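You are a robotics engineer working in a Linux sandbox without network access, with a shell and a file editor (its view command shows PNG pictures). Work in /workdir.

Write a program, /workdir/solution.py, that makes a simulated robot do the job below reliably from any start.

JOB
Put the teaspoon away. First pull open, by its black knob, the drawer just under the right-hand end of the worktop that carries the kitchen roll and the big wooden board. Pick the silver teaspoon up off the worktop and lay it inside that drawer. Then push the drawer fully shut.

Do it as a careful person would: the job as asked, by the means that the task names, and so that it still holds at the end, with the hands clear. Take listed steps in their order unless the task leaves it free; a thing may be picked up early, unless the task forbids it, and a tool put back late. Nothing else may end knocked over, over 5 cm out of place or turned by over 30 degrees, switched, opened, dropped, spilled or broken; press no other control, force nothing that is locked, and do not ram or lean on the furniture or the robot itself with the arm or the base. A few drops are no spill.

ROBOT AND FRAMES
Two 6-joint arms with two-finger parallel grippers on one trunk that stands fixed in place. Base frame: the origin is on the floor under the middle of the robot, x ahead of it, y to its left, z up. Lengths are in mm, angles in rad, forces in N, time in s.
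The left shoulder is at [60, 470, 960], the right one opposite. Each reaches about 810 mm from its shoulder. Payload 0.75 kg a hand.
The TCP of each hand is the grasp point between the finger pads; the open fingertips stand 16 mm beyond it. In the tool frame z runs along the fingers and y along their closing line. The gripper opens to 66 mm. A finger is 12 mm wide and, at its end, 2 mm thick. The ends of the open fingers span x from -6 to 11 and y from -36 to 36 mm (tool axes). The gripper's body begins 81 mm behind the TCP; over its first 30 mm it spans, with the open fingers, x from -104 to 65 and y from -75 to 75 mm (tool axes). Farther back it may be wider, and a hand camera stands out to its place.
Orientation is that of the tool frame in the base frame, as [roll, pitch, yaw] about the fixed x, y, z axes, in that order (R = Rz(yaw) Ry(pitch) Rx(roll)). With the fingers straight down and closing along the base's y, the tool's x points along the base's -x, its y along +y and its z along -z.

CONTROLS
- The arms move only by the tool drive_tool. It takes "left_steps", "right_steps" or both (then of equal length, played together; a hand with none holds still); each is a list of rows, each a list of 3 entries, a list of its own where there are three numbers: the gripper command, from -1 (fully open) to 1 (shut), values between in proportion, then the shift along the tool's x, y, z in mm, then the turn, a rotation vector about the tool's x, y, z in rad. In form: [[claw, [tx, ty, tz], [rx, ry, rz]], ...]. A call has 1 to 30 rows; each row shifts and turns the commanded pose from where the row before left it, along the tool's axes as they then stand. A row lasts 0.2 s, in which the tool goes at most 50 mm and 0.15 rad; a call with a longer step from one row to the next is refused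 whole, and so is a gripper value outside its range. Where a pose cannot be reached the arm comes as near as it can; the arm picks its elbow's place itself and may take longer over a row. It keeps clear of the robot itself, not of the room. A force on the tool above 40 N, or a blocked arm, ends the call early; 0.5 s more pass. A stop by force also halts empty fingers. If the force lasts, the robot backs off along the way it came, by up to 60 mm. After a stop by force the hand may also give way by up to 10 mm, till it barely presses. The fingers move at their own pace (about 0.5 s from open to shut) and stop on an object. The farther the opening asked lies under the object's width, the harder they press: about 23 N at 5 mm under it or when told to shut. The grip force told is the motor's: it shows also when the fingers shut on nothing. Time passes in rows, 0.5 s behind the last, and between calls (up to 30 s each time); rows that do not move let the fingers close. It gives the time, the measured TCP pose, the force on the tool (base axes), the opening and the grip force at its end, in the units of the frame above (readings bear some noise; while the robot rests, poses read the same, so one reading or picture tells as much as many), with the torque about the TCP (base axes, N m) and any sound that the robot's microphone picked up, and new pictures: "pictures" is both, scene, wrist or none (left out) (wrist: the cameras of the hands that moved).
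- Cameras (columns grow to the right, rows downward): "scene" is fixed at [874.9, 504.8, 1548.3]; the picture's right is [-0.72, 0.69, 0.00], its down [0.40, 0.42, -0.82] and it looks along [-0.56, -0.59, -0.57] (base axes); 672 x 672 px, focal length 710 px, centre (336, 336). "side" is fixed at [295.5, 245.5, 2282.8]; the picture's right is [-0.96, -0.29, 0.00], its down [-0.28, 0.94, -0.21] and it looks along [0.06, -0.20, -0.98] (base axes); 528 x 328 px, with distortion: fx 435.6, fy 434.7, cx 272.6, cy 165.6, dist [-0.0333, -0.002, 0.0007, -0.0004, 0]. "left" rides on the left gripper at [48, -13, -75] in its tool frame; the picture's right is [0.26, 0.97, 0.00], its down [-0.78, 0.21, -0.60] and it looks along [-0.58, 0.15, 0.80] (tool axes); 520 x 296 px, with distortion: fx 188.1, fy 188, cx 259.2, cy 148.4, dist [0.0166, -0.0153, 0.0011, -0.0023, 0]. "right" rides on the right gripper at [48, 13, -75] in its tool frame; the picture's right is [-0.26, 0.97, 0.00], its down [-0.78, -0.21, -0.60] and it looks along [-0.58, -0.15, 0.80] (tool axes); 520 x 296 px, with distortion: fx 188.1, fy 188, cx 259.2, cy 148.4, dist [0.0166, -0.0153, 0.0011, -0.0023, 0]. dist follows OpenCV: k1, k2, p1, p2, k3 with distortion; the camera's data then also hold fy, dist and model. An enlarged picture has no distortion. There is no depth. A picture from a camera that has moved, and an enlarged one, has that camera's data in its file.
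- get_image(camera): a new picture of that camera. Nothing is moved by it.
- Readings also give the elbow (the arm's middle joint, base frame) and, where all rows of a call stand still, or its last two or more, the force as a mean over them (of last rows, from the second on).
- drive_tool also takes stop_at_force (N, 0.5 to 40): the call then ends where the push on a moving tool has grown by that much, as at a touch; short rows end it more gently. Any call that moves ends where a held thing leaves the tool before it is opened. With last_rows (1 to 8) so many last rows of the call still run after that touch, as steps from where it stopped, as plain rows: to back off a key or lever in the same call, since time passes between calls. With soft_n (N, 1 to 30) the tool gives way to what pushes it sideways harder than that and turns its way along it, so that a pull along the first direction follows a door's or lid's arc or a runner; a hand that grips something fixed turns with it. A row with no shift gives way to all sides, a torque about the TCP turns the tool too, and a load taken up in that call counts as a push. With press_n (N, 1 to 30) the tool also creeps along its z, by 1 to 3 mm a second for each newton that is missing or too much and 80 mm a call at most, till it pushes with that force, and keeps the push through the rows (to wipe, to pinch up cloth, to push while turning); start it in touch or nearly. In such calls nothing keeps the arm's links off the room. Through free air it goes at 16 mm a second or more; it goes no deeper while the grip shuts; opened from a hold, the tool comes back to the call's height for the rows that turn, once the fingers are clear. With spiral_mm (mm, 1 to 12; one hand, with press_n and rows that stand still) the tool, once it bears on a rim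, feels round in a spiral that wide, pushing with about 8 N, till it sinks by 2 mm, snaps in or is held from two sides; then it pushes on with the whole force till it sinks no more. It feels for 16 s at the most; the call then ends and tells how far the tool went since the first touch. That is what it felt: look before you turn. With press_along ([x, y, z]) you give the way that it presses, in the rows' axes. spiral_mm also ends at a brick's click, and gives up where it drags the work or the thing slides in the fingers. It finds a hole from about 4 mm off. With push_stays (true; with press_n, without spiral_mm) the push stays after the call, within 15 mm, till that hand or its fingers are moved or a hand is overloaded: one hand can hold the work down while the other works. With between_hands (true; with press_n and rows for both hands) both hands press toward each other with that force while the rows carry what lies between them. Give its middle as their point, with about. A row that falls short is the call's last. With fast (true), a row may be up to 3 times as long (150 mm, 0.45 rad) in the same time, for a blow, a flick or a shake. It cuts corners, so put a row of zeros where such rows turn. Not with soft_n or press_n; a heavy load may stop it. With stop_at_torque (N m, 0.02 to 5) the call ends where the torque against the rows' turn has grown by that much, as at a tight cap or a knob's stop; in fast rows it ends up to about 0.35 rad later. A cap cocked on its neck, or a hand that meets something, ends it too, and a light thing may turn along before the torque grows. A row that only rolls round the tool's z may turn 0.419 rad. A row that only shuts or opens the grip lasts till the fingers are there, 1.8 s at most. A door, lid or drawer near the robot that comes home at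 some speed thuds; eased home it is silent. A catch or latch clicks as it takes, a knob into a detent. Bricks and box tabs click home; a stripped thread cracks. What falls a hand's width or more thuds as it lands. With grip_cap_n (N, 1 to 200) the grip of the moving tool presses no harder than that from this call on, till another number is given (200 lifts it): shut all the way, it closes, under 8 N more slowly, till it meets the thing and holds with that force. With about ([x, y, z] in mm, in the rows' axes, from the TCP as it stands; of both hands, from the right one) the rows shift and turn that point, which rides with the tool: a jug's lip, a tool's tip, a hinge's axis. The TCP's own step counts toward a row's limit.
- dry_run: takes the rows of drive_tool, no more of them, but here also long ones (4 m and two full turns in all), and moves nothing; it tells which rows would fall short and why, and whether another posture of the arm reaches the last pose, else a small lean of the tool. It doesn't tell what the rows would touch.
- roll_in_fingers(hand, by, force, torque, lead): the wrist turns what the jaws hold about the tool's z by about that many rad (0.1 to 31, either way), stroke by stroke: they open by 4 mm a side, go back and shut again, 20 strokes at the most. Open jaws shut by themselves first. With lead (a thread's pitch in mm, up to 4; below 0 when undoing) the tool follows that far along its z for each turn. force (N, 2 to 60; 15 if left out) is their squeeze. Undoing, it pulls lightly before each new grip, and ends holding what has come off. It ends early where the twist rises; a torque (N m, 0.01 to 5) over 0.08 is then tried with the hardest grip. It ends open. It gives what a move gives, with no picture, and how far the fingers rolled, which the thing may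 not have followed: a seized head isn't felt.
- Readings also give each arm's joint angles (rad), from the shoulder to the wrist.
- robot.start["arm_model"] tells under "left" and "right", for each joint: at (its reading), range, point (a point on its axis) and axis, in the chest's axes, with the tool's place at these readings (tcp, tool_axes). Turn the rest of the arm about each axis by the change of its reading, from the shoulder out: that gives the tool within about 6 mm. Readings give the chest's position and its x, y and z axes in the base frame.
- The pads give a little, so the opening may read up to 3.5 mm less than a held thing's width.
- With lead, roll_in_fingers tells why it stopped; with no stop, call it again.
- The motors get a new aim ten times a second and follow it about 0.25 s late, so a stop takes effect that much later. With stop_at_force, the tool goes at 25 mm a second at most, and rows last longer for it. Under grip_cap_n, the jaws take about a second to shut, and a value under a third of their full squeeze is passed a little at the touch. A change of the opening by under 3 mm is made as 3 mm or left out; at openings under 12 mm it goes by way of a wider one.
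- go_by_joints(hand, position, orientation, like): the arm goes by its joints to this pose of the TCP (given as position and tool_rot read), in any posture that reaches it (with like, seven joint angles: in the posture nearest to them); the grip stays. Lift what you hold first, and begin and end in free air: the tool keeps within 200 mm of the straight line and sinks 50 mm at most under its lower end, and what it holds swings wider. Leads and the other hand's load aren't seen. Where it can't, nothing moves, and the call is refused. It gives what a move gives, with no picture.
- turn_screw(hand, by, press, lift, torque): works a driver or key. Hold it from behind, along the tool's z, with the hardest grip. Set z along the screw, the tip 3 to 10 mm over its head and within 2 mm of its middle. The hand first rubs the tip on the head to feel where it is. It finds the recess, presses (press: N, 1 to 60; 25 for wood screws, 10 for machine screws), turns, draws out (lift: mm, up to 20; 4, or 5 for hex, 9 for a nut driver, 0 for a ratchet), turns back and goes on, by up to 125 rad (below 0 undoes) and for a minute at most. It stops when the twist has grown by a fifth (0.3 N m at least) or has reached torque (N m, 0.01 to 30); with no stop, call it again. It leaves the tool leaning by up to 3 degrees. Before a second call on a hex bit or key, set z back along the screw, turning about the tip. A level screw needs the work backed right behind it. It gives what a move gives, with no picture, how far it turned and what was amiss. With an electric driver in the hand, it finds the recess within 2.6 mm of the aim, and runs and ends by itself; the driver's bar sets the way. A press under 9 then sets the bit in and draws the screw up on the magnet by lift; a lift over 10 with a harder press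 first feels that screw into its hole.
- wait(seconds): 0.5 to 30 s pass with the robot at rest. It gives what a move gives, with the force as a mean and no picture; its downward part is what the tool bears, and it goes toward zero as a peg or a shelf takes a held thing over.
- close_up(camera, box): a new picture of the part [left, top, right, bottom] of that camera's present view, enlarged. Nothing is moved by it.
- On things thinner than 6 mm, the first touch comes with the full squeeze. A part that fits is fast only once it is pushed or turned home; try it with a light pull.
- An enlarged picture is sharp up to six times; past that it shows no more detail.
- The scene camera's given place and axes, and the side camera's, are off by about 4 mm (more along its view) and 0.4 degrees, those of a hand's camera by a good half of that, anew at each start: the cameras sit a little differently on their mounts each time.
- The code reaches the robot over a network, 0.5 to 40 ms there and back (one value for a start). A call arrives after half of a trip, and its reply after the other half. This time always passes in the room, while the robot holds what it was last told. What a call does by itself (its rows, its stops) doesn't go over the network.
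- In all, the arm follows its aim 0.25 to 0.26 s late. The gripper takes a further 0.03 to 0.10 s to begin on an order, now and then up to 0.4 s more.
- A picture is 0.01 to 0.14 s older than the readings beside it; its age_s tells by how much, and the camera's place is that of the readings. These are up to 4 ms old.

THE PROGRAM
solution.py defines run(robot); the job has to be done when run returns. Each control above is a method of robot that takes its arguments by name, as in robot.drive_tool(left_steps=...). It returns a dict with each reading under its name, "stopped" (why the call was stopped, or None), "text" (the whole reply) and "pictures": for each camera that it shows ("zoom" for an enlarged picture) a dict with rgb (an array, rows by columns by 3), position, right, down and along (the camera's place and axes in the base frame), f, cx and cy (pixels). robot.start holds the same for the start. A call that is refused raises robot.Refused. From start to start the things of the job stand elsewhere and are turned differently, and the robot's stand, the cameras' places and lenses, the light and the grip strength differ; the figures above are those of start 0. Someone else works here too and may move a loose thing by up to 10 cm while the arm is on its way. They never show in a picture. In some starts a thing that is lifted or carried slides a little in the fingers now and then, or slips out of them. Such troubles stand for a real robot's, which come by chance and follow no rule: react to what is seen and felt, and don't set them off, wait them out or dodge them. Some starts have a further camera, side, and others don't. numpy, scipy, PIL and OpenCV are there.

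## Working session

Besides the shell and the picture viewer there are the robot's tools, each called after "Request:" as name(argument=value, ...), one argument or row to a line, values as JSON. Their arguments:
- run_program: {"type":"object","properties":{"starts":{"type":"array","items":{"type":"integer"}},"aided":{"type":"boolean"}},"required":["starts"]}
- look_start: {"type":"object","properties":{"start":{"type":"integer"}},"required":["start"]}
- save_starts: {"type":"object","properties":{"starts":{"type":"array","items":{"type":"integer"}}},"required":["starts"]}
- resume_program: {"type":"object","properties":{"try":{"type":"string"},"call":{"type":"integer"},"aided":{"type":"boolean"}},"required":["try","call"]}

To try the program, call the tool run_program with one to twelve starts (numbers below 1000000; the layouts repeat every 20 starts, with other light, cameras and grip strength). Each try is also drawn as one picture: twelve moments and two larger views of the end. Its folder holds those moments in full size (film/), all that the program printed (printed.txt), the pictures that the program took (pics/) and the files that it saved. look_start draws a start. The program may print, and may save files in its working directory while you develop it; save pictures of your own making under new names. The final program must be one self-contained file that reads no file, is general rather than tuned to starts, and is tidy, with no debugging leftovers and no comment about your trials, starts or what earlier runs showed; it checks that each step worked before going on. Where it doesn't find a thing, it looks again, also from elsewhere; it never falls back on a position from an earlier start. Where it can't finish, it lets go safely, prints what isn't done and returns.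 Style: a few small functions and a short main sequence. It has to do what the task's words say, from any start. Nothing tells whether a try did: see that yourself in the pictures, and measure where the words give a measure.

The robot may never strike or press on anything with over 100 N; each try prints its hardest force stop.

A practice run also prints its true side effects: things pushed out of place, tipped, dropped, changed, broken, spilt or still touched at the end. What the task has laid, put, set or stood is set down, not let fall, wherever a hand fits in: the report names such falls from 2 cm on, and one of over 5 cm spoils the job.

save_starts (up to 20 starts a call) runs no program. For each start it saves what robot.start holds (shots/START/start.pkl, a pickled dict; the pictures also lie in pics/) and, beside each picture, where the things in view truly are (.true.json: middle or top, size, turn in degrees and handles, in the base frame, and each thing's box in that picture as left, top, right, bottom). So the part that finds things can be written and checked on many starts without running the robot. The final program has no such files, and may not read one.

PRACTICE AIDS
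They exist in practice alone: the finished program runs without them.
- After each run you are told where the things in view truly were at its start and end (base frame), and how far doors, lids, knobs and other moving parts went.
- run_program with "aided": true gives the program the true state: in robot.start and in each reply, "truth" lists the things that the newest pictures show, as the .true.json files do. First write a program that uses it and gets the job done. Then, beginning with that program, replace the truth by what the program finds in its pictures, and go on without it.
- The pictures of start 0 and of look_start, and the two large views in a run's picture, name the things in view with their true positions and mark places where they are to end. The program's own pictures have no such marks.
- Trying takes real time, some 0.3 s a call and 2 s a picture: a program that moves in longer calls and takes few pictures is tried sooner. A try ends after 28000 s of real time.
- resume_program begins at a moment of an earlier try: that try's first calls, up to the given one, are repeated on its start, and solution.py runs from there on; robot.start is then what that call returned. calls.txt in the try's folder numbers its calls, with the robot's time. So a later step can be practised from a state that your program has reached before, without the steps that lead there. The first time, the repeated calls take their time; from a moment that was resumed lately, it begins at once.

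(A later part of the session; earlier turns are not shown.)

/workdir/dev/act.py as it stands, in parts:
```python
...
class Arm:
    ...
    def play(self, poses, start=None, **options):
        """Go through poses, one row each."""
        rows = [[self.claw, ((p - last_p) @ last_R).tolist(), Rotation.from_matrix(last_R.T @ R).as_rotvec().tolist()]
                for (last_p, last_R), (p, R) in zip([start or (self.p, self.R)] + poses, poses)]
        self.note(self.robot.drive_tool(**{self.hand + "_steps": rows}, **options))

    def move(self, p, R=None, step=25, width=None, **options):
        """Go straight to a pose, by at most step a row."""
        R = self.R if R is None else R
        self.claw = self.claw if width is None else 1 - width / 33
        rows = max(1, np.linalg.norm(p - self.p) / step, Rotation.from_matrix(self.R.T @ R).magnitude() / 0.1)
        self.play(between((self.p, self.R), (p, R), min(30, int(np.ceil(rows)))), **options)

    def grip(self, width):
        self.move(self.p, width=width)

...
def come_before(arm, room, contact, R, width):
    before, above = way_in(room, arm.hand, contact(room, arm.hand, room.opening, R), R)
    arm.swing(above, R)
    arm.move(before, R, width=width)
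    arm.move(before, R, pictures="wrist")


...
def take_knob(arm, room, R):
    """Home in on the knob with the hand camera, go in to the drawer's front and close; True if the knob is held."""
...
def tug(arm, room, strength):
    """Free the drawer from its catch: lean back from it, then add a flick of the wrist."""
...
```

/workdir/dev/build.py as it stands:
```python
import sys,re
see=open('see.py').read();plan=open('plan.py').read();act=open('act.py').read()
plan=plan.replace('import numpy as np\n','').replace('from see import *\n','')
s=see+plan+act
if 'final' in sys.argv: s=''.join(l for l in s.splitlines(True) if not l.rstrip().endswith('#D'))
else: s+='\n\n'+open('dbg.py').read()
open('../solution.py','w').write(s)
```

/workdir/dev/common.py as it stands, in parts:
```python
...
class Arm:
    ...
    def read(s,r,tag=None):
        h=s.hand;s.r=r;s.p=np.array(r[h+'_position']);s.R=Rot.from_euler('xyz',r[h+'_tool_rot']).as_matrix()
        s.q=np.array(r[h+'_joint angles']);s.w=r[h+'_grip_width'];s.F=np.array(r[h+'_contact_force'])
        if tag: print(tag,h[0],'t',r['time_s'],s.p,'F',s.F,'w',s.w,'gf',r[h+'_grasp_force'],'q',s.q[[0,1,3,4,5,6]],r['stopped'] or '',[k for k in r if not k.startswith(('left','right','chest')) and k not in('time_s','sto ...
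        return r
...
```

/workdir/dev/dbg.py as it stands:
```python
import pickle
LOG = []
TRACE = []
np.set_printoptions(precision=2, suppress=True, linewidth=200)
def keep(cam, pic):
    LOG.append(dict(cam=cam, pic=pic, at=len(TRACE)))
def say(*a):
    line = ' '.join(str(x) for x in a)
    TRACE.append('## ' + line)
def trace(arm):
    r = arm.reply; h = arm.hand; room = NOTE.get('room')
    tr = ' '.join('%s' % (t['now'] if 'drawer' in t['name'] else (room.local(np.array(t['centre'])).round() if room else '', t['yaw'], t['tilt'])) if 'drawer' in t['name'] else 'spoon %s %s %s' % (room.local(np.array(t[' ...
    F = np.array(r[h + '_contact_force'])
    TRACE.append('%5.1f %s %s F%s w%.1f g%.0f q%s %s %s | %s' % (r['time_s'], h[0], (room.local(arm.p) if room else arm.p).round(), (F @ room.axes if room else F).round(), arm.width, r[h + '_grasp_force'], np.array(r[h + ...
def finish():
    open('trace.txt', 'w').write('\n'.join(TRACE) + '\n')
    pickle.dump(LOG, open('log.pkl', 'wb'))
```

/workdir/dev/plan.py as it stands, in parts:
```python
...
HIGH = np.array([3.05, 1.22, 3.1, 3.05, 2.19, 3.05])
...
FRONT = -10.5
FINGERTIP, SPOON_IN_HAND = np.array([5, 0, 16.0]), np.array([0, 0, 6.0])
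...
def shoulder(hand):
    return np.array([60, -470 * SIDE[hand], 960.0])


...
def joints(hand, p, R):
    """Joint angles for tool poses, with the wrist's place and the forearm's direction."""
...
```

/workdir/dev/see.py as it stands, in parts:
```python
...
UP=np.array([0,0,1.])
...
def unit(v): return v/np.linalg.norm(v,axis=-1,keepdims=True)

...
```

```bash
cd /workdir/dev; cat see.py
```

```text
import cv2
import numpy as np
UP=np.array([0,0,1.])
TOP, SLAB, KNOB_Z, END, EDGE = 910.0, 870.0, 785.0, 289.0, 8.0
def unit(v): return v/np.linalg.norm(v,axis=-1,keepdims=True)

def project(pic, points):
    """Pixel coordinates of base-frame points (NaN behind the camera)."""
    d = np.asarray(points, float) - pic["position"]
    depth = d @ pic["along"]
    depth = np.where(depth > 1, depth, np.nan)
    x, y = d @ pic["right"] / depth, d @ pic["down"] / depth
    if pic.get("dist") is not None:
        k1, k2, p1, p2, k3 = pic["dist"]
        r2 = np.minimum(x * x + y * y, 3)
        gain = 1 + r2 * (k1 + r2 * (k2 + r2 * k3))
        x, y = x * gain + 2 * p1 * x * y + p2 * (r2 + 2 * x * x), y * gain + 2 * p2 * x * y + p1 * (r2 + 2 * y * y)
    return np.stack([pic["cx"] + pic["f"] * x, pic["cy"] + pic.get("fy", pic["f"]) * y], -1)

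def sample(pic, points, image=None):
    """Values of a picture at a 2-D array of base-frame points, and which of them are in view."""
    image = pic["rgb"] if image is None else image
    px = np.nan_to_num(project(pic, points), nan=-9).clip(-9, 9999).astype(np.float32) - 0.5
    seen = (px > 0).all(-1) & (px < np.array(image.shape[1::-1]) - 1).all(-1)
    return cv2.remap(image.astype(np.float32), px[..., 0], px[..., 1], cv2.INTER_LINEAR, borderMode=cv2.BORDER_REPLICATE), seen

def lattice(origin, a, b, along_a, along_b):
    return origin + along_a[None, :, None] * a + along_b[:, None, None] * b

def blur(image, sigma):
    return cv2.GaussianBlur(image.astype(np.float32), (0, 0), sigma)

def warmth(rgb):
    return (rgb[..., 0] - rgb[..., 2]) / (rgb[..., 0] + rgb[..., 2] + 20)

def speckle(rgb):
    """How strongly a picture varies in every direction at once: high on the stone, low on plain things and edges."""
    gy, gx = np.gradient(blur(np.log(rgb.mean(-1) + 15), 1))
    xx, yy, xy = blur(gx * gx, 2), blur(gy * gy, 2), blur(gx * gy, 2)
    weak, strong = (np.sqrt(np.abs(xx + yy + sign * np.hypot(xx - yy, 2 * xy))) for sign in (-1, 1))
    return weak - 0.15 * strong


def heading(angle):
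    return np.stack([np.cos(angle), np.sin(angle), 0 * angle], -1)


def disc(size):
    return cv2.getStructuringElement(cv2.MORPH_ELLIPSE, (size, size))


def at_height(pic, points, z):
    """Where the camera's rays through these points meet the level z."""
    ray = points - pic["position"]
    return pic["position"] + ray * (z - pic["position"][2]) / ray[..., 2:]


def find_worktop(pic):
    """The stone top's front edge and right end: (place for the shut knob, outward direction), or None."""
    grid = lattice(UP * TOP, heading(0), heading(np.pi / 2), np.arange(200, 1200, 3.0), np.arange(-1000, 800, 3.0))
    rgb, seen = sample(pic, grid)
    warm = warmth(rgb)
    stone = blur(((speckle(rgb) - 0.003) / 0.005).clip(0, 1) * (warm < 0.22) * seen, 2) > 0.5
    count, labels, stats, _ = cv2.connectedComponentsWithStats(cv2.morphologyEx(np.uint8(stone), cv2.MORPH_OPEN, disc(15)))
    if count < 2 or stats[1:, -1].max() < 2500:
        return None
    stone = labels == 1 + stats[1:, -1].argmax()
    wood = np.uint8(blur(warm, 0.7) > 0.3)
    rim = (wood > cv2.erode(wood, disc(3))) & (cv2.dilate(np.uint8(stone), disc(13)) > 0) & seen
    gy, gx = np.gradient(blur(wood, 2))
    points, facing = at_height(pic, grid[rim], SLAB), np.arctan2(gy, gx)[rim]
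    on_edge = np.zeros(len(points), bool)
    for angle in np.radians(np.arange(90, 270, 0.5)):
        offset = np.where(np.cos(facing - angle) > 0.9, points @ heading(angle), np.nan)
        votes, bins = np.histogram(offset, np.arange(-900, -150, 2.0))
        near = np.abs(offset - bins[np.convolve(votes, np.ones(3), "same").argmax()] - 1) < 4
        on_edge = max(on_edge, near, key=np.sum)
    if on_edge.sum() < 35:
        return None
    dx, dy, x, y = cv2.fitLine(points[on_edge, :2].astype(np.float32), cv2.DIST_HUBER, 1, 0.01, 0.001).ravel()
    n = np.array([dy, -dx, 0.0]) * np.sign(dx * y - dy * x)
    u = np.cross(UP, n)
    front = n * (np.array([x, y, 0]) @ n)
    top = grid[stone]
    depth = ((front - top) @ n) // 9
    rough = np.percentile([(top[depth == row] @ u).max() for row in range(2, 30) if (depth == row).any()], 70)
    across = rough + np.arange(-55, 55, 1.0)
    level = TOP - 3 if pic["position"] @ u < rough else SLAB
    rgb, seen = sample(pic, lattice(front + UP * level, u, n, across, np.arange(-330, -10, 2.0)))
    change = np.linalg.norm(np.gradient(cv2.GaussianBlur(np.log(rgb + 15), (0, 0), 0.8, sigmaY=4), axis=1), axis=-1)
    end = across[(np.sqrt(change.clip(0, 0.15)) * seen).sum(0).argmax()]
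    return front + u * (end - END) - n * EDGE + UP * KNOB_Z, n


def spoon_parts():
    """Points of the handle and of the bowl in the spoon's own frame, each with the bare strip around it."""
    x = np.arange(-68, 20, 2.0)
    z = np.interp(x, [-70, -62, -50, -10, 10, 24], [2.5, 1.5, 2.5, 10, 13, 13])
    half = np.interp(x, [-70, -30, 20], [4.3, 3.5, 1.5])
    turn = np.linspace(-2.6, 2.6, 40)
    strip = lambda offsets: np.vstack([np.c_[x, y, z] for y in offsets])
    ring = lambda a, b: np.c_[46.5 + a * np.cos(turn), b * np.sin(turn), 10 + 0 * turn]
    end = np.array([[-80, y, 2] for y in np.linspace(-4, 4, 12)])
    return [(strip([-half, 0 * half, half]), np.vstack([strip([-half - 6, half + 6]), end])),
            (np.vstack([ring(23, 14), ring(20, 11), ring(13, 7)]), ring(31, 22))]


def crispness(pic):
    """The finest detail of an enlarged picture; the stone has none, polished metal has much."""
    light = np.log(pic["rgb"].astype(np.float32) + 25)
    fine = blur(np.linalg.norm(blur(light, 0.9) - blur(light, 1.7), axis=-1), 1.5)
    return (np.log(fine / np.median(fine) + 1e-3) / np.log(5)).clip(0, 1)


def find_spoon(pic, middle, reach, level=TOP, turns=np.radians(np.arange(0, 360, 4)), allowed=None):
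    """The best match for the spoon lying at this level within reach of middle: (score, middle, yaw)."""
    step = 1.5
    span = np.arange(-reach - 100, reach + 100, step)
    grid = lattice(np.array([*middle[:2], level]), heading(0), heading(np.pi / 2), span, span)
    crisp, seen = sample(pic, grid, crispness(pic))
    crisp *= seen
    inside = np.linalg.norm((grid - middle)[..., :2], axis=-1) < reach
    if allowed:
        inside &= allowed(grid)
    best = (-1, middle, 0)
    for yaw in turns:
        axes = np.array([heading(yaw), heading(yaw + np.pi / 2), UP])
        scores = []
        for part in spoon_parts():
            kernel = np.zeros((141, 141), np.float32)
            for sign, points in zip((1, -1), part):
                flat = at_height(pic, np.array([*middle[:2], level]) + points @ axes, level) - middle
                cols, rows = (flat[:, :2] / step + 70).round().astype(int).clip(0, 140).T
                np.add.at(kernel, (rows, cols), sign / len(points))
            scores.append(cv2.filter2D(crisp, -1, kernel, borderType=cv2.BORDER_CONSTANT).clip(0))
        score = np.sqrt(scores[0] * scores[1]) * inside
        at = np.unravel_index(score.argmax(), score.shape)
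        best = max(best, (score[at], grid[at], yaw), key=lambda found: found[0])
    return best


KNOB = np.array([(-24, 7.5), (-21, 4.5), (-8, 4.5), (-3, 14), (2, 15), (8, 11), (10, 3)])
PLATE = np.array([(12, 14), (28, 7), (42, 5), (54, 10), (64, 3), (71, 7), (79.5, 0)])


def knob_shapes(n, with_plate):
    """Convex pieces of the knob, and of its back plate, as points around the knob's middle."""
    u = np.cross(UP, n)
    turn = np.linspace(0, 2 * np.pi, 24)[:, None]
    rings = [out * n + radius * (np.cos(turn) * u + np.sin(turn) * UP) for out, radius in KNOB]
    outline = np.vstack([PLATE[::-1] * (-1, 1), PLATE])
    bars = [np.array([x * u + sign * half * UP + KNOB[0, 0] * n for sign in (-1, 1)]) for x, half in outline]
    rows = [rings, bars] if with_plate else [rings[1:]]
    return [np.vstack(pair) for row in rows for pair in zip(row, row[1:])]


def find_knob(pic, guess, n, reach, depths=(0,)):
    """The best match for the black knob within reach of the line of sight to guess: (score, place)."""
    step, half = 0.6, 130
    eye = pic["position"]
    sight, distance = unit(guess - eye), np.linalg.norm(guess - eye)
    a = unit(np.cross(sight, UP))
    b = np.cross(sight, a)
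    span = step * np.arange(-half - reach // step, half + reach // step + 1)
    grid = lattice(guess, a, b, span, span)
    rgb, seen = sample(pic, grid)
    red = (rgb[..., 0] - rgb[..., 2]).clip(0)
    if not seen.any():
        return -1, guess
    dark = np.where(seen, 1 / (1 + (red / (0.3 * np.percentile(red[seen], 75) + 1)) ** 2), 0.5).astype(np.float32)
    best = (-1, guess)
    for depth in depths:
        shape = np.zeros((2 * half + 1,) * 2, np.uint8)
        for piece in knob_shapes(n, len(depths) > 1):
            rays = piece + (distance + depth) * sight
            flat = rays @ np.c_[a, b] * distance / (rays @ sight)[:, None] / step + half
            cv2.fillConvexPoly(shape, cv2.convexHull(np.int32(flat * 16)), 1, shift=4)
        kernel = blur(shape, 1) - blur(shape, 6)
        score = cv2.matchTemplate(dark, 2 * kernel / np.abs(kernel).sum(), cv2.TM_CCORR)
        row, col = np.unravel_index(score.argmax(), score.shape)
        place = eye + (distance + depth) * unit(grid[row + half, col + half] - eye)
        best = max(best, (score.max(), place), key=lambda found: found[0])
    return best


def find_beaker(pic, room):
    """Where the orange beaker stands on the worktop (room coordinates), or None."""
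    grid = lattice(room.place(0, 0, TOP), room.u, room.n, np.arange(-100, END, 3.0), np.arange(-400, 0, 3.0))
    rgb, seen = sample(pic, grid)
    inside = grid[cv2.erode(np.uint8((warmth(rgb) > 0.3) & seen), disc(13), borderValue=0) > 0]
    if not len(inside):
        return None
    distance = np.linalg.norm(inside - pic["position"], axis=-1)
    return room.local(inside[distance < distance.min() + 10].mean(0))[:2]
```

```bash
cd /workdir/dev; cat plan.py
```

```text
import numpy as np
from scipy.spatial.transform import Rotation
from see import *
SIDE = {"left": -1, "right": 1}
UPPER, FORE, HAND, CRANK = 305.9, 300.0, 200.0, 0.1974
LOW = np.array([-3.05, -1.81, 0.2, -3.05, 0.15, -3.05])
HIGH = np.array([3.05, 1.22, 3.1, 3.05, 2.19, 3.05])
TABLE = [((-240, -600, 0), (170, 600, 833))]
FLOOR = 736.0
FRONT = -10.5
FINGERTIP, SPOON_IN_HAND = np.array([5, 0, 16.0]), np.array([0, 0, 6.0])
NOTE = {}  #D


def dot(a, b):
    return (a * b).sum(-1)


def shoulder(hand):
    return np.array([60, -470 * SIDE[hand], 960.0])


def frame(y, z):
    return np.stack([np.cross(y, z), y, z], -1)


def joints(hand, p, R):
    """Joint angles for tool poses, with the wrist's place and the forearm's direction."""
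    y, z = R[..., 1], R[..., 2]
    wrist = p - HAND * z - shoulder(hand)
    span = np.linalg.norm(wrist, axis=-1)
    waist = np.arctan2(wrist[..., 1], wrist[..., 0])
    upper = np.arccos(wrist[..., 2] / span) - np.arccos(np.clip((UPPER**2 + span**2 - FORE**2) / (2 * UPPER * span), -1, 1))
    elbow = np.arccos(np.clip((span**2 - UPPER**2 - FORE**2) / (2 * UPPER * FORE), -1, 1))
    outward = np.stack([np.cos(waist), np.sin(waist), 0 * waist], -1)
    side = np.cross(UP, outward)
    forearm = np.sin(upper + elbow)[..., None] * outward + np.cos(upper + elbow)[..., None] * UP
    below = np.cross(side, forearm)
    twist = np.arctan2(dot(z, side), dot(z, below))
    hinge = np.cos(twist)[..., None] * side - np.sin(twist)[..., None] * below
    roll = np.arctan2(dot(y, np.cross(z, hinge)), dot(y, hinge))
    bend = np.arccos(np.clip(dot(z, forearm), -1, 1))
    sign = SIDE[hand]
    return np.stack([sign * waist, upper - CRANK, elbow + CRANK, sign * twist, bend, sign * roll], -1), wrist, forearm


def box_points(low, high, counts):
    return np.stack(np.meshgrid(*map(np.linspace, low, high, counts)), -1).reshape(-1, 3)


GRIPPER = np.vstack([box_points((-22, -45, -50), (27, 45, -50), (2, 3, 1)),
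                     box_points((-25, -75, -100), (28, 75, -72), (2, 5, 2)),
                     box_points((-104, -23, -160), (-55, 23, -100), (2, 2, 2)),
                     box_points((64, -22, -88), (64, 22, -66), (1, 2, 2)),
                     box_points((-24, -24, -220), (24, 24, -130), (2, 2, 3))])


def distance_to(boxes, points):
    """Least distance from a set of points to any of the boxes (negative inside one)."""
    least = np.inf
    for low, high in boxes:
        excess = np.maximum(low - points, points - high)
        least = np.minimum(least, (np.linalg.norm(excess.clip(0), axis=-1) + excess.max(-1).clip(None, 0)).min(-1))
    return least


class Room:
    """The cabinet's frame: u to the right along its front, n out of it, the shut knob at u = n = 0."""

    def __init__(self, knob, n):
        self.n, self.u = n, np.cross(UP, n)
        self.origin, self.axes = knob * (1, 1, 0), np.c_[self.u, n, UP]
        self.opening, self.beaker = 0.0, None

    def place(self, u, n, z):
        return self.origin + self.axes @ (u, n, z)

    def local(self, points):
        return (points - self.origin) @ self.axes

    def boxes(self, opening):
        """Slab, cabinet, board, the things along the wall, the drawer's walls and the beaker."""
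        boxes = [((-1500, -600, SLAB), (END, EDGE, TOP)), ((-1500, -600, 0), (260, -15, SLAB)),
                 ((-1500, -600, TOP), (-140, -60, 952)), ((-140, -600, TOP), (260, -370, 1260)),
                 ((-245, opening - 32, 710), (245, opening - 10, 860)),
                 ((-245, 0, 710), (-232, opening, 855)), ((232, 0, 710), (245, opening, 855))]
        if self.beaker is not None:
            boxes.append(((*(self.beaker - 32), TOP), (*(self.beaker + 32), 995)))
        return boxes

    def slack(self, hand, p, R, opening):
        """How far poses are from a collision and from the arm's limits, in mm or the like."""
        q, wrist, forearm = joints(hand, p, R)
        limits = np.minimum(400 * np.minimum(q - LOW, HIGH - q).min(-1), 1.5 * (604 - np.linalg.norm(wrist, axis=-1)))
        gripper = p[..., None, :] + GRIPPER @ np.swapaxes(R, -1, -2)
        bone = (shoulder(hand) + wrist)[..., None, :] - forearm[..., None, :] * np.linspace(30, FORE, 7)[:, None]
        gaps = [np.minimum(distance_to(self.boxes(opening), self.local(points)), distance_to(TABLE, points)) - radius
                for points, radius in ((gripper, 0), (bone, 25))]
        return np.minimum(limits, np.minimum(*gaps))


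def choices(*ranges):
    """Every combination of the given values, one column array for each range."""
    return [axis.reshape(-1, 1) for axis in np.meshgrid(*ranges)]


def between(start, end, count):
    """Evenly spaced poses on the straight way from start to end, the end included."""
    (p, R), (end_p, end_R) = start, end
    turn = Rotation.from_matrix(R.T @ end_R).as_rotvec()
    return [(p + part * (end_p - p), R @ Rotation.from_rotvec(part * turn).as_matrix()) for part in np.arange(1, count + 1) / count]


def around_knob(room, knob, R):
    """Where the tool is when the fingertips touch the drawer's front on either side of the knob."""
    return knob + FRONT * room.n - R @ FINGERTIP


def on_knob(room, hand, opening, R):
    return around_knob(room, room.place(0, opening, KNOB_Z), R)


def on_panel(room, hand, opening, R):
    return around_knob(room, room.place(130 * SIDE[hand], opening, KNOB_Z), R)


def way_in(room, hand, p, R):
    """A place in front of a pose at the drawer, and one high above that."""
    before = p - R @ (0, 0, 55) + 20 * room.n
    return before, before + 360 * UP - 40 * unit((before - shoulder(hand)) * (1, 1, 0))


def plan_stroke(room, goal, contact, hands):
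    """The hand and tool axes that move the drawer farthest toward goal: (hand, axes, opening reached), or None."""
    yaw, pitch = choices(np.radians(np.arange(-51, 52, 3.0)), np.radians(np.arange(3, 40, 3.0)))
    z = np.cos(pitch) * (np.sin(yaw) * room.u - np.cos(yaw) * room.n) - np.sin(pitch) * UP
    R = frame(unit(np.cross(room.n, z)), z)
    best = (-np.inf, None)
    for hand in hands:
        awkward = 50 * np.hypot(yaw + 0.6 * SIDE[hand], pitch - 0.26)[:, 0]
        slack = np.inf
        for opening in np.linspace(room.opening, goal, 10):
            p = contact(room, hand, opening, R)
            before, above = way_in(room, hand, p, R)
            way = np.min([room.slack(hand, before + part * (above - before), R, opening) for part in (0, 0.4, 1)], 0)
            slack = np.minimum(slack, room.slack(hand, p, R, opening))
            if opening == room.opening:
                slack = np.minimum(slack, way)
            elif opening == goal or abs(opening - goal) > 55:
                least = np.minimum(slack, way)
                merit = abs(opening - room.opening) + 12 * least.clip(None, 20) - awkward
                at = merit.argmax()
                if least[at] > -5 and merit[at] > best[0]:
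                    best = (merit[at], (hand, R[at], opening))
                    NOTE['stroke'] = '%s %.0f->%.0f slack %.0f %s' % (hand, room.opening, opening, least[at], np.degrees([yaw[at, 0], pitch[at, 0]]).round())  #D
    return best[1]


def widest_opening(room):
    """How far the drawer can come out before its front nears the robot's own table."""
    corner = min(room.place(side, -10, 0)[0] for side in (-245, 245))
    return min(285, (corner - TABLE[0][1][0] - 18) / -room.n[0])


def on_handle(middle, yaw, along):
    return middle + along * heading(yaw) + UP * np.interp(along, [-50, -10, 10], [2.5, 10, 13])


def plan_grasp(room, middle, yaw):
    """How to take the spoon: (hand, tool axes, place along the spoon, the spoon's direction in the tool), or None."""
    along, lean, aside, skew, flip = choices([-25.0, -12, 0, 10], np.radians(np.arange(0, 49, 3)), np.radians(np.arange(-45, 46, 15)),
                                             np.radians(np.arange(-20, 21, 10)), [-1, 1])
    best = (-np.inf, None)
    for hand in SIDE:
        x, y, _ = middle - shoulder(hand)
        z = np.sin(lean) * heading(np.arctan2(y, x) + aside[:, 0]) - np.cos(lean) * UP
        direction = heading(yaw + skew[:, 0])
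        R = frame(flip * unit(np.cross(z, direction)), z)
        p = on_handle(middle, yaw, along) - R @ SPOON_IN_HAND
        slack = np.min([room.slack(hand, p - back * z, R, room.opening) for back in (0, 40, 80)], 0)
        awkward = (lean + 1.5 * np.abs(R[:, 2, 1:2]) + 0.7 * np.abs(skew) + np.abs(along + 5) / 100)[:, 0]
        awkward += (np.abs(joints(hand, p, R)[0][:, 5]) - 1.8).clip(0)
        merit = slack.clip(None, 12) + 0.7 * slack.clip(None, 28) - 15 * awkward
        at = merit.argmax()
        if slack[at] > 0 and merit[at] > best[0]:
            best = (merit[at], (hand, R[at], along[at, 0], direction[at] @ R[at]))
            NOTE['grasp'] = '%s along %.0f slack %.0f lean,aside,skew,tilt,pitch %s' % (hand, along[at, 0], slack[at], np.degrees([lean[at, 0], aside[at, 0], skew[at, 0], np.arcsin(R[at, 2, 1]), np.arcsin(z[at] @ direction[at])]).round())  #D
    return best[1]


def plan_laying(room, hand, direction):
    """A pose in the open drawer with the held spoon level and the gripper in the middle of the gap."""
    across, turn, flip = choices(np.arange(-60, 141, 20.0), np.radians(np.r_[-15:16:5, 165:196:5]), [-1, 1])
    level = np.cos(turn) * room.u + np.sin(turn) * room.n
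    y = flip * np.cross(UP, level)
    R = frame(y, level) @ frame(np.array([0, 1.0, 0]), direction).T
    p = room.place(0, (EDGE + room.opening - 32) / 2, FLOOR + 10) + across * room.u - R @ SPOON_IN_HAND
    slack = np.min([room.slack(hand, p + rise * UP, R, room.opening) for rise in (0, 50, 100, 150, 220)], 0)
    merit = np.where(R[:, 2, 2] < 0, slack.clip(None, 30) - np.abs(across[:, 0] - 80) / 20 - 5 * np.abs(np.sin(turn[:, 0])), -np.inf)
    at = merit.argmax()
    NOTE['lay'] = 'u %.0f turn %.0f slack %.0f' % (across[at, 0], np.degrees(turn[at, 0]), slack[at])  #D
    return p[at], R[at]


def plan_carry(room, hand, start, end):
    """The lowest clear way from over the worktop to over the drawer, as a list of poses to pass."""
    best = (-np.inf, None)
    for height, inward, turned in np.hstack(choices(TOP + np.array([50, 80, 120, 170]), [0, 40, 80], [0, 0.5, 1])):
        lifted = np.r_[start[0][:2], height] - inward * unit((start[0] - shoulder(hand)) * (1, 1, 0))
        over = np.r_[end[0][:2], height]
        halfway = [start] + between(start, end, 2)
        way = [(lifted, start[1]), (over, halfway[int(2 * turned)][1]), (over, end[1])]
        p, R = map(np.array, zip(*[pose for a, b in zip([start] + way, way) for pose in between(a, b, 10)]))
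        slack = room.slack(hand, p, R, room.opening).min()
        merit = min(slack, 22) - (height - TOP) / 20 - inward / 40 + turned
        if merit > best[0]:  #D
            NOTE['carry'] = 'h %.0f in %.0f turned %.1f slack %.0f' % (height - TOP, inward, turned, slack)  #D
        best = max(best, (merit, way), key=lambda found: found[0])
    return best[1]
```

```bash
cd /workdir/dev; cat act.py; cat x1.py
```

```text
class Stuck(Exception):
    """A step cannot be finished; the hands are clear when it is raised."""


def view(robot, camera, pic, middle, half):
    """An enlarged picture of what lies within half of middle, from the camera that took pic; None if out of view."""
    size = np.array(pic["rgb"].shape[1::-1])
    centre, radius = project(pic, middle), half * pic["f"] / np.linalg.norm(middle - pic["position"])
    low, high = np.clip([centre - radius, centre + radius], 0, size)
    if not (high - low > 30).all():
        return None
    zoomed = robot.close_up(camera=camera, box=[int(edge) for edge in (*low, *high)])["pictures"]["zoom"]
    keep(camera, zoomed)  #D
    return zoomed


class Arm:
    """One arm with its latest readings."""

    def __init__(self, robot, hand):
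        self.robot, self.hand, self.claw = robot, hand, -1.0
        self.note(robot.start)

    def note(self, reply):
        self.p = np.array(reply[self.hand + "_position"])
        self.R = Rotation.from_euler("xyz", reply[self.hand + "_tool_rot"]).as_matrix()
        self.width, self.stopped = reply[self.hand + "_grip_width"], reply.get("stopped")
        self.picture = reply.get("pictures", {}).get(self.hand)
        self.reply = reply  #D
        trace(self)  #D

    def play(self, poses, start=None, **options):
        """Go through poses, one row each."""
        rows = [[self.claw, ((p - last_p) @ last_R).tolist(), Rotation.from_matrix(last_R.T @ R).as_rotvec().tolist()]
                for (last_p, last_R), (p, R) in zip([start or (self.p, self.R)] + poses, poses)]
        self.note(self.robot.drive_tool(**{self.hand + "_steps": rows}, **options))

    def move(self, p, R=None, step=25, width=None, **options):
        """Go straight to a pose, by at most step a row."""
        R = self.R if R is None else R
        self.claw = self.claw if width is None else 1 - width / 33
        rows = max(1, np.linalg.norm(p - self.p) / step, Rotation.from_matrix(self.R.T @ R).magnitude() / 0.1)
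        self.play(between((self.p, self.R), (p, R), min(30, int(np.ceil(rows)))), **options)

    def grip(self, width):
        self.move(self.p, width=width)

    def swing(self, p, R):
        """Go through free air by the joints; a wide turn is made with the arm folded."""
        now, then = (joints(self.hand, *pose)[0][0] for pose in ((self.p, self.R), (p, R)))
        for p, R in [folded(self.hand, (now + then) / 2)] * int(abs(then - now) > 1.2) + [(p, R)]:
            like = np.insert(joints(self.hand, p, R)[0], 2, 0).tolist()
            orientation = Rotation.from_matrix(R).as_euler("xyz").tolist()
            self.note(self.robot.go_by_joints(hand=self.hand, position=p.tolist(), orientation=orientation, like=like))

    def park(self, waist=-0.8):
        self.swing(*folded(self.hand, waist))


def folded(hand, waist):
    """The pose with the arm drawn in and the fingers down."""
    ahead = heading(waist * SIDE[hand])
    return shoulder(hand) + 200 * ahead + 150 * UP, frame(np.cross(UP, ahead), -UP)


def raised(hand, p, R, height):
    """The pose with the whole arm tipped up about the shoulder until the tool is at this height."""
    reach = p - shoulder(hand)
    angle = np.arcsin((height - shoulder(hand)[2]) / np.linalg.norm(reach)) - np.arcsin(unit(reach)[2])
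    turn = Rotation.from_rotvec(max(angle, 0) * unit(np.cross(reach - HAND * R[:, 2], UP))).as_matrix()
    return shoulder(hand) + turn @ reach, turn @ R


def see_knob(robot, room, guess, reach):
    """The knob's place as the scene camera sees it, or None."""
    pic = view(robot, "scene", robot.start["pictures"]["scene"], guess, 110)
    score, place = find_knob(pic, guess, room.n, reach) if pic else (0, None)
    say('scene knob %.2f' % score, pic and room.local(at_height(pic, place, KNOB_Z)).round(1))  #D
    return at_height(pic, place, KNOB_Z) if score > 0.25 else None


def survey(robot, arms):
    """Find the worktop and the knob under its right-hand end."""
    for waist in (-0.8, 0.0, -1.3):
        for arm in arms.values():
            arm.park(waist)
        for camera in [name for name in ("scene", "side") if name in robot.start["pictures"]]:
            pic = robot.get_image(camera=camera)["pictures"][camera]
            keep(camera, pic)  #D
            found = find_worktop(pic)
            knob = see_knob(robot, Room(*found), found[0], 14) if found else None
            if knob is not None:
                room = Room(knob, found[1])
                room.beaker = find_beaker(pic, room)
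                return room
    raise Stuck("I cannot find the drawer")


def come_before(arm, room, contact, R, width):
    before, above = way_in(room, arm.hand, contact(room, arm.hand, room.opening, R), R)
    arm.swing(above, R)
    arm.move(before, R, width=width)
    arm.move(before, R, pictures="wrist")


def back_away(arm, room):
    before, above = way_in(room, arm.hand, arm.p, arm.R)
    R = arm.R
    arm.move(before, R, step=15)
    arm.move(above, R)
    arm.park()


def take_knob(arm, room, R):
    """Home in on the knob with the hand camera, go in to the drawer's front and close; True if the knob is held."""
    knob = room.place(0, room.opening, KNOB_Z)
    for reach in (45, 15, 10, 10, 10):
        keep(arm.hand, arm.picture)  #D
        _, knob = find_knob(arm.picture, knob, room.n, reach, np.arange(-reach, reach + 1, 5))
        score, knob = find_knob(arm.picture, knob, room.n, 6, np.arange(-6, 7, 2))
        say('hand knob %.2f' % score, room.local(knob).round(1), 'tool', ((knob - arm.p) @ arm.R).round(1))  #D
        if score < 0.3:
            return False
        grasp = around_knob(room, knob, R)
        if (np.abs((grasp - arm.p) @ room.axes) < (2.5, 16, 3)).all():
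            break
        arm.move(grasp + (20 if reach > 20 else 8) * room.n, R, step=8, pictures="wrist")
    arm.move(grasp - 4 * room.n, R, step=5)
    arm.grip(0)
    say('held', arm.width, 'tool', ((knob - arm.p) @ arm.R).round(1))  #D
    return arm.width > 20


def tug(arm, room, strength):
    """Free the drawer from its catch: lean back from it, then add a flick of the wrist."""
    base, (p, R) = shoulder(arm.hand), (arm.p, arm.R)
    outward = unit((p - base) * (1, 1, 0))
    sideways, inward = np.cross(outward, room.n)[2], -outward @ room.n
    pivot = unit(np.cross(R[:, 2], room.n))

    def pose(waist, flick, draw):
        turn = Rotation.from_rotvec(waist * sideways * UP).as_matrix()
        return base + turn @ (p - draw * outward - base), turn @ Rotation.from_rotvec(flick * abs(sideways) * pivot).as_matrix() @ R

    lean = [pose(0.085 * min(1, i / 3), -0.04 * i, 0) for i in range(1, 6)]
    arm.play(lean)
    say('lean', ((arm.p - p) @ room.n).round(1))  #D
    if not arm.stopped and (arm.p - p) @ room.n < 20:
        arm.play([pose(0.1, -0.03, 0), pose(0.12, 0.14, 12 * inward + strength)], start=lean[-1], fast=True)
        say('tug', strength, ((arm.p - p) @ room.n).round(1))  #D


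def pull(arm, room, R, goal):
    """Draw the held knob out to the goal, as long as it stays in the fingers and follows."""
    start, opening = arm.p, room.opening
    for strength in (0, 0, 10, 10, 20, 20):
        if room.opening < 9:
            tug(arm, room, strength)
        else:
            arm.move(arm.p + (goal - room.opening) * room.n, R, step=12, soft_n=8)
        if arm.width < 20:
            return
        room.opening = opening + (arm.p - start) @ room.n
        say('pull', room.opening.round(1))  #D
        if room.opening > goal - 8:
            return


def measure_opening(robot, room):
    knob = see_knob(robot, room, room.place(0, room.opening, KNOB_Z), 30)
    if knob is not None:
        room.opening = room.local(knob)[1]
    return knob is not None


def open_drawer(robot, arms, room):
    goal = widest_opening(room)
    for _ in range(6):
        plan = plan_stroke(room, goal, on_knob, arms)
        if not plan:
            break
        say('stroke', NOTE['stroke'])  #D
        hand, R, reach = plan
        arm = arms[hand]
        come_before(arm, room, on_knob, R, 62)
        if take_knob(arm, room, R):
            pull(arm, room, R, reach)
        arm.grip(62)
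        back_away(arm, room)
        measure_opening(robot, room)
        if room.opening > goal - 15:
            return
    raise Stuck("the drawer did not open far enough")


def see_spoon(robot, room):
    """The spoon's middle and yaw on the worktop from the scene camera, or None."""
    def on_stone(points):
        u, n, _ = np.moveaxis(room.local(points), -1, 0)
        return (u > -130) & (u < END) & (n > -370) & (n < EDGE)

    scene = robot.get_image(camera="scene")["pictures"]["scene"]
    room.beaker = find_beaker(scene, room)
    best = (0,)
    for u, n in ((-20, -90), (180, -90), (-20, -280), (180, -280)):
        pic = view(robot, "scene", scene, room.place(u, n, TOP), 190)
        if pic:
            best = max(best, find_spoon(pic, room.place(u, n, TOP), 145, allowed=on_stone), key=lambda found: found[0])
        if best[0] > 0.65:
            break
    say('scene spoon %.2f' % best[0], best[1].round(), np.degrees(best[2]).round(), 'beaker', room.beaker)  #D
    return best[1:] if best[0] > 0.45 else None


def look_at_spoon(arm, middle, yaw, reach):
    """The spoon's middle and yaw from the hand camera, or None if it is not about there."""
    pic = view(arm.robot, arm.hand, arm.picture, middle, 110)
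    turns = yaw + np.radians(np.arange(-12, 13, 3))
    sight = (middle - arm.picture["position"]) / (middle - arm.picture["position"])[2]
    found = max((find_spoon(pic, middle + rise * sight, reach, middle[2] + rise, turns) for rise in np.linspace(-reach, reach, 9) * 0.5),
                key=lambda found: found[0])
    say('hand spoon %.2f' % found[0], found[1].round(1), np.degrees(found[2]).round(), 'tool', ((found[1] - arm.p) @ arm.R).round(1))  #D
    return found[1:] if found[0] > 0.4 else None


def pick_spoon(arm, middle, yaw, R, along):
    """Home in on the handle, touch down around it and close; True if something is held."""
    def hover(back):
        return on_handle(middle, yaw, along) - R @ (SPOON_IN_HAND + (0, 0, back))

    arm.swing(*raised(arm.hand, hover(80), R, 1130))
    arm.move(hover(80), R, width=66)
    for back, reach in ((70, 40), (30, 16)):
        arm.move(hover(back), R, step=12, pictures="wrist")
        found = look_at_spoon(arm, middle, yaw, reach)
        if not found:
            return False
        middle, yaw = found
    arm.move(hover(20), R, step=8, width=32)
    arm.move(hover(-12), R, step=3, stop_at_force=5)
    say('down', ((on_handle(middle, yaw, along) - arm.p) @ arm.R).round(1))  #D
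    arm.move(arm.p + R[:, 2] * 13 * abs(R[2, 1]), width=0)
    arm.grip(0)
    arm.move(arm.p - 25 * R[:, 2], step=5, pictures="wrist")
    keep(arm.hand, arm.picture)  #D
    return arm.width > 0.8


def lay_spoon(arm, room, direction):
    p, R = plan_laying(room, arm.hand, direction)
    way = plan_carry(room, arm.hand, (arm.p, arm.R), (p, R))
    say('lay', NOTE['lay'], NOTE['carry'])  #D
    for pose in way:
        arm.move(*pose, step=18, pictures="wrist")
        keep(arm.hand, arm.picture)  #D
    arm.move(p + 35 * UP, R, step=10, stop_at_force=12, pictures="both")
    keep(arm.hand, arm.picture)  #D
    arm.move(p - 15 * UP, R, step=4, stop_at_force=5, pictures="both")
    keep(arm.hand, arm.picture)  #D
    say('touch', (arm.p - p).round(1))  #D
    arm.grip(30)
    arm.move(arm.p + 50 * UP, step=8, pictures="wrist")
    keep(arm.hand, arm.picture)  #D
    arm.move(np.r_[arm.p[:2], TOP + 50], R, step=15)


def stow_spoon(robot, arms, room):
    for _ in range(3):
        found = see_spoon(robot, room)
        plan = found and plan_grasp(room, *found)
        if not plan:
            raise Stuck("I cannot reach the spoon" if found else "I cannot find the spoon")
        say('grasp', NOTE['grasp'])  #D
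        hand, R, along, direction = plan
        arm = arms[hand]
        held = pick_spoon(arm, *found, R, along)
        if held:
            lay_spoon(arm, room, direction)
        else:
            arm.move(arm.p - 50 * arm.R[:, 2], width=40)
        arm.move(*raised(hand, arm.p, arm.R, 1130))
        arm.park()
        if held:
            return
    raise Stuck("I could not pick the spoon up")


def shut_drawer(robot, arms, room):
    for _ in range(5):
        plan = plan_stroke(room, 0, on_panel, arms)
        if not plan:
            break
        say('stroke', NOTE['stroke'])  #D
        hand, R, reach = plan
        arm = arms[hand]
        come_before(arm, room, on_panel, R, 0)
        arm.move(on_panel(room, hand, room.opening + 15, R), R, step=12)
        arm.move(on_panel(room, hand, max(reach, 30), R), R, step=12)
        if not reach:
            arm.move(on_panel(room, hand, -35, R), R, step=4, stop_at_force=25)
        room.opening = reach
        back_away(arm, room)
        if measure_opening(robot, room) and room.opening < 1.5:
            return
    raise Stuck("the drawer is not fully shut")


def run(robot):
    arms = {hand: Arm(robot, hand) for hand in SIDE}
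    try:
        for arm in arms.values():
            arm.move(*raised(arm.hand, arm.p, arm.R, 1130))
        room = survey(robot, arms)
        NOTE['room'] = room  #D
        open_drawer(robot, arms, room)
        stow_spoon(robot, arms, room)
        shut_drawer(robot, arms, room)
    except (Stuck, robot.Refused) as reason:
        print("Not done:", reason)
    finally:  #D
        finish()  #D
def now(arm): return [t for t in arm.reply['truth'] if t['name']=='cutlery drawer'][0]['now']
def tug2(arm,room,t0,seq):
    base,(p,R)=shoulder(arm.hand),(arm.p,arm.R)
    outward=unit((p-base)*(1,1,0));pivot=unit(np.cross(R[:,2],room.n));c=p+R@FINGERTIP+11*room.n
    def pose(w,t,b):
        Z=Rotation.from_rotvec(w*UP).as_matrix();T=Rotation.from_rotvec(t*pivot).as_matrix()
        return base+Z@(c+T@(p-c)-b*outward-base),Z@T@R
    tmin=-.2
    while joints(arm.hand,*pose(0,tmin,0))[0][1]>1.205 and tmin<0: tmin+=.01
    f=lambda t:max(t,tmin)
    lean=[pose(.085*min(1,i/3),f(t0)*i/5,0) for i in range(1,6)]
    arm.play(lean);d0=now(arm)
    if d0>6 or arm.stopped:return 'lean %.1f %s'%(d0,(arm.stopped or '')[31:48])
    F0=(arm.reply['right_contact_force']@room.axes).round().astype(int)[:2]
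    arm.play([pose(w,f(t),b) for w,t,b in seq],start=lean[-1],fast=True)
    return 't%.2f %s %.1f>%.1f'%(tmin,F0,d0,now(arm))
def run(robot):
    arms = {hand: Arm(robot, hand) for hand in SIDE}
    try:
        for arm in arms.values(): arm.move(*raised(arm.hand, arm.p, arm.R, 1130))
        room = survey(robot, arms);NOTE['room']=room
        yaw,pitch=np.radians([-36,15]);z=np.cos(pitch)*(np.sin(yaw)*room.u-np.cos(yaw)*room.n)-np.sin(pitch)*UP;R=frame(unit(np.cross(room.n,z)),z)
        arm=arms['right'];come_before(arm,room,on_knob,R,54)
        for name,(t0,seq) in VAR.items():
            if not take_knob(arm,room,R): print('miss');break
            w=arm.width;p=arm.p;out=tug2(arm,room,t0,seq);d=now(arm);st=arm.stopped or ''
            print(name,'w%.0f>%.0f h%.0f'%(w,arm.width,(arm.p-p)@room.n),out,st[11:16],st[31:45],st[72:79] if 'force' in st else '')
            if out.startswith('lean') and d>6: break
            if d>2:
                arm.move(arm.p,width=0 if arm.width>20 else 0);arm.move(p-(25 if arm.width>20 else 40)*room.n,R,step=6)
                if now(arm)>1:print('reshut failed',now(arm));break
            arm.move(arm.p,width=54);arm.move(p+room.n*30,R,step=12);arm.move(p+room.n*20,R,pictures='wrist')
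    finally: finish()
VAR=dict(A=(-.2,[(.1,-.03,0),(.12,.14,2)]),B=(-.2,[(.1,-.03,0),(.12,.14,12)]),C=(-.2,[(.1,.14,2),(.1,.14,2)]),
 D=(.14,[(.085,-.03,0),(.085,-.2,0),(.1,-.03,0),(.1,.14,2)]),E=(.14,[(.085,-.2,0),(.1,.14,2),(.1,.14,2)]),
 F=(.1,[(.085,-.08,0),(.085,.1,2)]*3),G=(.14,[(.085,-.2,0),(.085,-.2,0)]))
```

```bash
cd /workdir/dev; cat x2.py; cat lib.py; cat t21.py; ls /workdir/runs | tail -8; tail -5 /workdir/solution.py
```

```text
def now(arm): return [t for t in arm.reply['truth'] if t['name']=='cutlery drawer'][0]['now']
def run(robot):
    arms = {hand: Arm(robot, hand) for hand in SIDE}
    try:
        for arm in arms.values(): arm.move(*raised(arm.hand, arm.p, arm.R, 1130))
        room = survey(robot, arms);NOTE['room']=room
        yaw,pitch=np.radians([-36,15]);z=np.cos(pitch)*(np.sin(yaw)*room.u-np.cos(yaw)*room.n)-np.sin(pitch)*UP;R=frame(unit(np.cross(room.n,z)),z)
        arm=arms['right'];come_before(arm,room,on_knob,R,44)
        KNOB_IN_HAND[:]=-4,0,5
        take_knob(arm,room,R)
        arm.move(arm.p,pictures='both');keep('right',arm.picture);view(robot,'right',arm.picture,arm.p,50);view(robot,'scene',robot.start['pictures']['scene'],arm.p,100)
        base,(p,R)=shoulder('right'),(arm.p,arm.R);pivot = unit(np.cross(R[:, 2], room.n))
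        arm.play([(p,Rotation.from_rotvec(-.06*i*pivot).as_matrix()@R) for i in range(1,6)]);print(arm.reply['text'][:900])
        arm.play([(p,R)],start=(p,Rotation.from_rotvec(-.3*pivot).as_matrix()@R),fast=True);print(arm.reply['text'][:300])
    finally: finish()
import pickle,json,glob,numpy as np,cv2
from PIL import Image
np.set_printoptions(precision=2,suppress=True,linewidth=200)
def load(i):
    s=pickle.load(open(f'/workdir/shots/{i}/start.pkl','rb'))
    th={}
    for f in glob.glob(f'/workdir/shots/{i}/pics/*.true.json'):
        for t in json.load(open(f))['things']: th[t['name']]=t
    return s,th
def frame(th):
    d=th['cutlery drawer'];k=np.array(d['handles'][0]);n=np.array(d['axis']);n=n/np.linalg.norm(n);u=np.array([-n[1],n[0],0])
    return k,n,u
def project(p,P):
    d=np.asarray(P,float)-np.asarray(p['position'])
    z=d@np.asarray(p['along']);x=d@np.asarray(p['right'])/z;y=d@np.asarray(p['down'])/z
    if p.get('dist') is not None:
        k1,k2,p1,p2,k3=p['dist'];r2=x*x+y*y;g=1+k1*r2+k2*r2**2+k3*r2**3
        x,y=x*g+2*p1*x*y+p2*(r2+2*x*x),y*g+p1*(r2+2*y*y)+2*p2*x*y
    return np.stack([p['cx']+p['f']*x,p['cy']+p.get('fy',p['f'])*y],-1)
def ray(p,uv):
    uv=np.asarray(uv,float)
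    K=np.array([[p['f'],0,p['cx']],[0,p.get('fy',p['f']),p['cy']],[0,0,1]])
    xy=cv2.undistortPoints(uv.reshape(-1,1,2),K,np.asarray(p.get('dist',np.zeros(5)),float)).reshape(uv.shape)
    d=xy[...,:1]*np.asarray(p['right'])+xy[...,1:]*np.asarray(p['down'])+np.asarray(p['along'])
    return d/np.linalg.norm(d,axis=-1,keepdims=True)
def tri(ps,uvs):
    A=np.zeros((3,3));b=np.zeros(3)
    for p,uv in zip(ps,uvs):
        d=ray(p,uv);M=np.eye(3)-np.outer(d,d);A+=M;b+=M@np.asarray(p['position'])
    return np.linalg.solve(A,b)
def ortho(p,o,a,b,ra,rb,step=1.):
    A,B=np.meshgrid(np.arange(ra[0],ra[1],step),np.arange(rb[0],rb[1],step))
    uv=project(p,o+A[...,None]*a+B[...,None]*b).astype(np.float32)
    return cv2.remap(p['rgb'],uv[...,0]-.5,uv[...,1]-.5,cv2.INTER_LINEAR)
def save(name,im): Image.fromarray(np.ascontiguousarray(im).astype(np.uint8)).save('/workdir/dev/'+name)
def tile(ims,n):
    h=max(i.shape[0] for i in ims);w=max(i.shape[1] for i in ims)
    ims=[np.pad(i if i.ndim==3 else np.dstack([i]*3),((0,h-i.shape[0]+2),(0,w-i.shape[1]+2),(0,0))) for i in ims]
    while len(ims)%n: ims.append(ims[0]*0)
    return np.vstack([np.hstack(ims[k:k+n]) for k in range(0,len(ims),n)])
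def grid(im,ra,rb,step,g=50):
    im=im.copy()
    for a in range(int(np.ceil(ra[0]/g))*g,ra[1],g):
        for b in range(int(np.ceil(rb[0]/g))*g,rb[1],g):
            cv2.drawMarker(im,(int((a-ra[0])/step),int((b-rb[0])/step)),(0,255,0) if (a or b) else (255,0,255),cv2.MARKER_CROSS,5)
        if a%100==0: cv2.putText(im,str(a),(int((a-ra[0])/step)-12,12),0,.4,(255,255,0))
    for b in range(int(np.ceil(rb[0]/100))*100,rb[1],100): cv2.putText(im,str(b),(0,int((b-rb[0])/step)+4),0,.4,(255,255,0))
    return im
def logs():
    out={}
    for f in sorted(glob.glob('/workdir/runs/02[123]_start*/log.pkl')):
        out[int(f.split('start')[1].split('/')[0])]=pickle.load(open(f,'rb'))
    return dict(sorted(out.items()))
from lib import *
from plan import *
import lib,time
BK=pickle.load(open('beakers.pkl','rb'))
for i in [0,2,3,5,7,9,12,14,18]:
    s,th=load(i);k,n,u=lib.frame(th);room=Room(k-8*u,n);room.beaker=BK[i]+[8,0];t=time.time()
    goal=widest_opening(room);out=[]
    for g,pose in((goal,on_knob),(0,on_panel)):
        for _ in range(4):
            if abs(room.opening-g)<1:break
            r=plan_stroke(room,g,pose,SIDE)
            if r is None: out.append('NONE');break
            out.append(NOTE['stroke']);room.opening=r[2]
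        room.opening=goal
    print(i,*out,'%.1fs'%(time.time()-t),sep=' | ')
for i in range(20):
    s,th=load(i);k,n,u=lib.frame(th);room=Room(k,n);room.beaker=BK[i];room.opening=widest_opening(room);t=time.time()
    sp=th['teaspoon'];c=np.array([*sp['centre'][:2],910.]);yaw=np.radians(sp['yaw']);r=plan_grasp(room,c,yaw)
    if not r: continue
    h,R,along,d=r;end=plan_laying(room,h,d);p=on_handle(c,yaw,along)-R@SPOON_IN_HAND
    plan_carry(room,h,(p-25*R[:,2],R),end)
    print(i,NOTE['lay'],NOTE['carry'],joints(h,*end)[0].round(2),'%.1fs'%(time.time()-t),sep=' | ')
023_start27
023_start29
024_start0
025_start0
026_start0
027_start0
027_start31
027_start40
            arm.move(arm.p,width=54);arm.move(p+room.n*30,R,step=12);arm.move(p+room.n*20,R,pictures='wrist')
    finally: finish()
VAR=dict(A=(-.2,[(.1,-.03,0),(.12,.14,2)]),B=(-.2,[(.1,-.03,0),(.12,.14,12)]),C=(-.2,[(.1,.14,2),(.1,.14,2)]),
 D=(.14,[(.085,-.03,0),(.085,-.2,0),(.1,-.03,0),(.1,.14,2)]),E=(.14,[(.085,-.2,0),(.1,.14,2),(.1,.14,2)]),
 F=(.1,[(.085,-.08,0),(.085,.1,2)]*3),G=(.14,[(.085,-.2,0),(.085,-.2,0)]))
```

```bash
cd /workdir/dev; python3 - <<'E'
s=open('act.py').read()
a=s.index('def tug(arm');b=s.index('def measure_opening')
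new='''def tug(arm, room, strength):
    """Lean back from the held knob; if the catch still holds, flick the wrist and draw the arm in."""
    base, p, R = shoulder(arm.hand), arm.p, arm.R
    knob = p + R @ FINGERTIP - FRONT * room.n
    outward = unit((p - base) * (1, 1, 0))
    sideways = np.cross(outward, room.n)[2]

    def pose(waist, wrist, draw):
        swing = Rotation.from_rotvec(waist * sideways * UP).as_matrix()
        flick = Rotation.from_rotvec(-wrist * abs(sideways) * R[:, 1]).as_matrix()
        return base + swing @ (knob + flick @ (p - knob) - draw * outward - base), swing @ flick @ R

    cocked = next((wrist for wrist in np.arange(-0.2, 0, 0.01) if joints(arm.hand, *pose(0, wrist, 0))[0][1] < HIGH[1] - 0.015), 0)
    lean = [pose(0.085 * min(1, i / 3), cocked * i / 5, 0) for i in range(1, 6)]
    arm.play(lean)
    say('lean %.2f' % cocked, ((arm.p - p) @ room.n).round(1))  #D
    if not arm.stopped and (arm.p - p) @ room.n < 20:
        arm.play([pose(0.1, 0, 0), pose(0.12, 0.2, strength)], start=lean[-1], fast=True)
        say('tug', strength, ((arm.p - p) @ room.n).round(1))  #D


def pull(arm, room, R, goal):
    """Take the knob and draw it out to the goal; where the catch holds, take it anew and tug harder."""
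    for strength in (10, 18, 26, 26):
        if not take_knob(arm, room, R):
            return
        grasp = arm.p
        if room.opening < 20:
            tug(arm, room, strength)
        for way in (60, goal - room.opening):
            if arm.width > 20:
                arm.move(arm.p + (way - (arm.p - grasp) @ room.n) * room.n, R if way > 60 else None, step=12, soft_n=8)
                say('pull', ((arm.p - grasp) @ room.n).round(1))  #D
            if (arm.p - grasp) @ room.n < 25 or arm.width < 20:
                break
        else:
            room.opening += (arm.p - grasp) @ room.n
            return
        arm.grip(54)
        arm.move(grasp + 25 * room.n, R, step=12, pictures="wrist")


'''
s=s[:a]+new+s[b:]
s=s.replace('''        come_before(arm, room, on_knob, R, 62)
        if take_knob(arm, room, R):
            pull(arm, room, R, reach)
        arm.grip(62)
''','''        come_before(arm, room, on_knob, R, 54)
        pull(arm, room, R, reach)
        arm.grip(54)
''')
open('act.py','w').write(s)
E
python3 build.py
```

```text
(no output)
```

Request:
run_program(
  starts=[0],
  aided=true,
)

```text
start 0: the program ran to its end; ended at 160 s after 87 calls; force stops 2, the hardest at 44 N; side effects: none; picture: runs/028_start0/film.png
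truly, at the start (base frame, mm): cutlery drawer middle [745.0, -272.0, 763.0], slid to 0.0 (shut 0.0, open 410.0); teaspoon middle [598.0, -169.0, 917.0], turned 12.0 degrees; magnetic planner middle [-40.0, -988.0, 1070.0], turned 135.0 degrees
truly, at the end (base frame, mm): cutlery drawer middle [641.0, -168.0, 763.0], slid to 147.0 (shut 0.0, open 410.0); teaspoon middle [598.0, -169.0, 917.0], turned 12.0 degrees; toddler beaker middle [525.0, -355.0, 953.0], turned -135.0 degrees
truly, parts that move: cutlery drawer slides from 0 (shut) to 410 (open) mm: 0 at the start, 0 to 147 on the way, 147 at the end; cereal cupboard door turns from 0 (shut) to 100 (open) degrees: 0 at the start, 0 to 0 on the way, 0 at the end
Not done: the drawer did not open far enough
```

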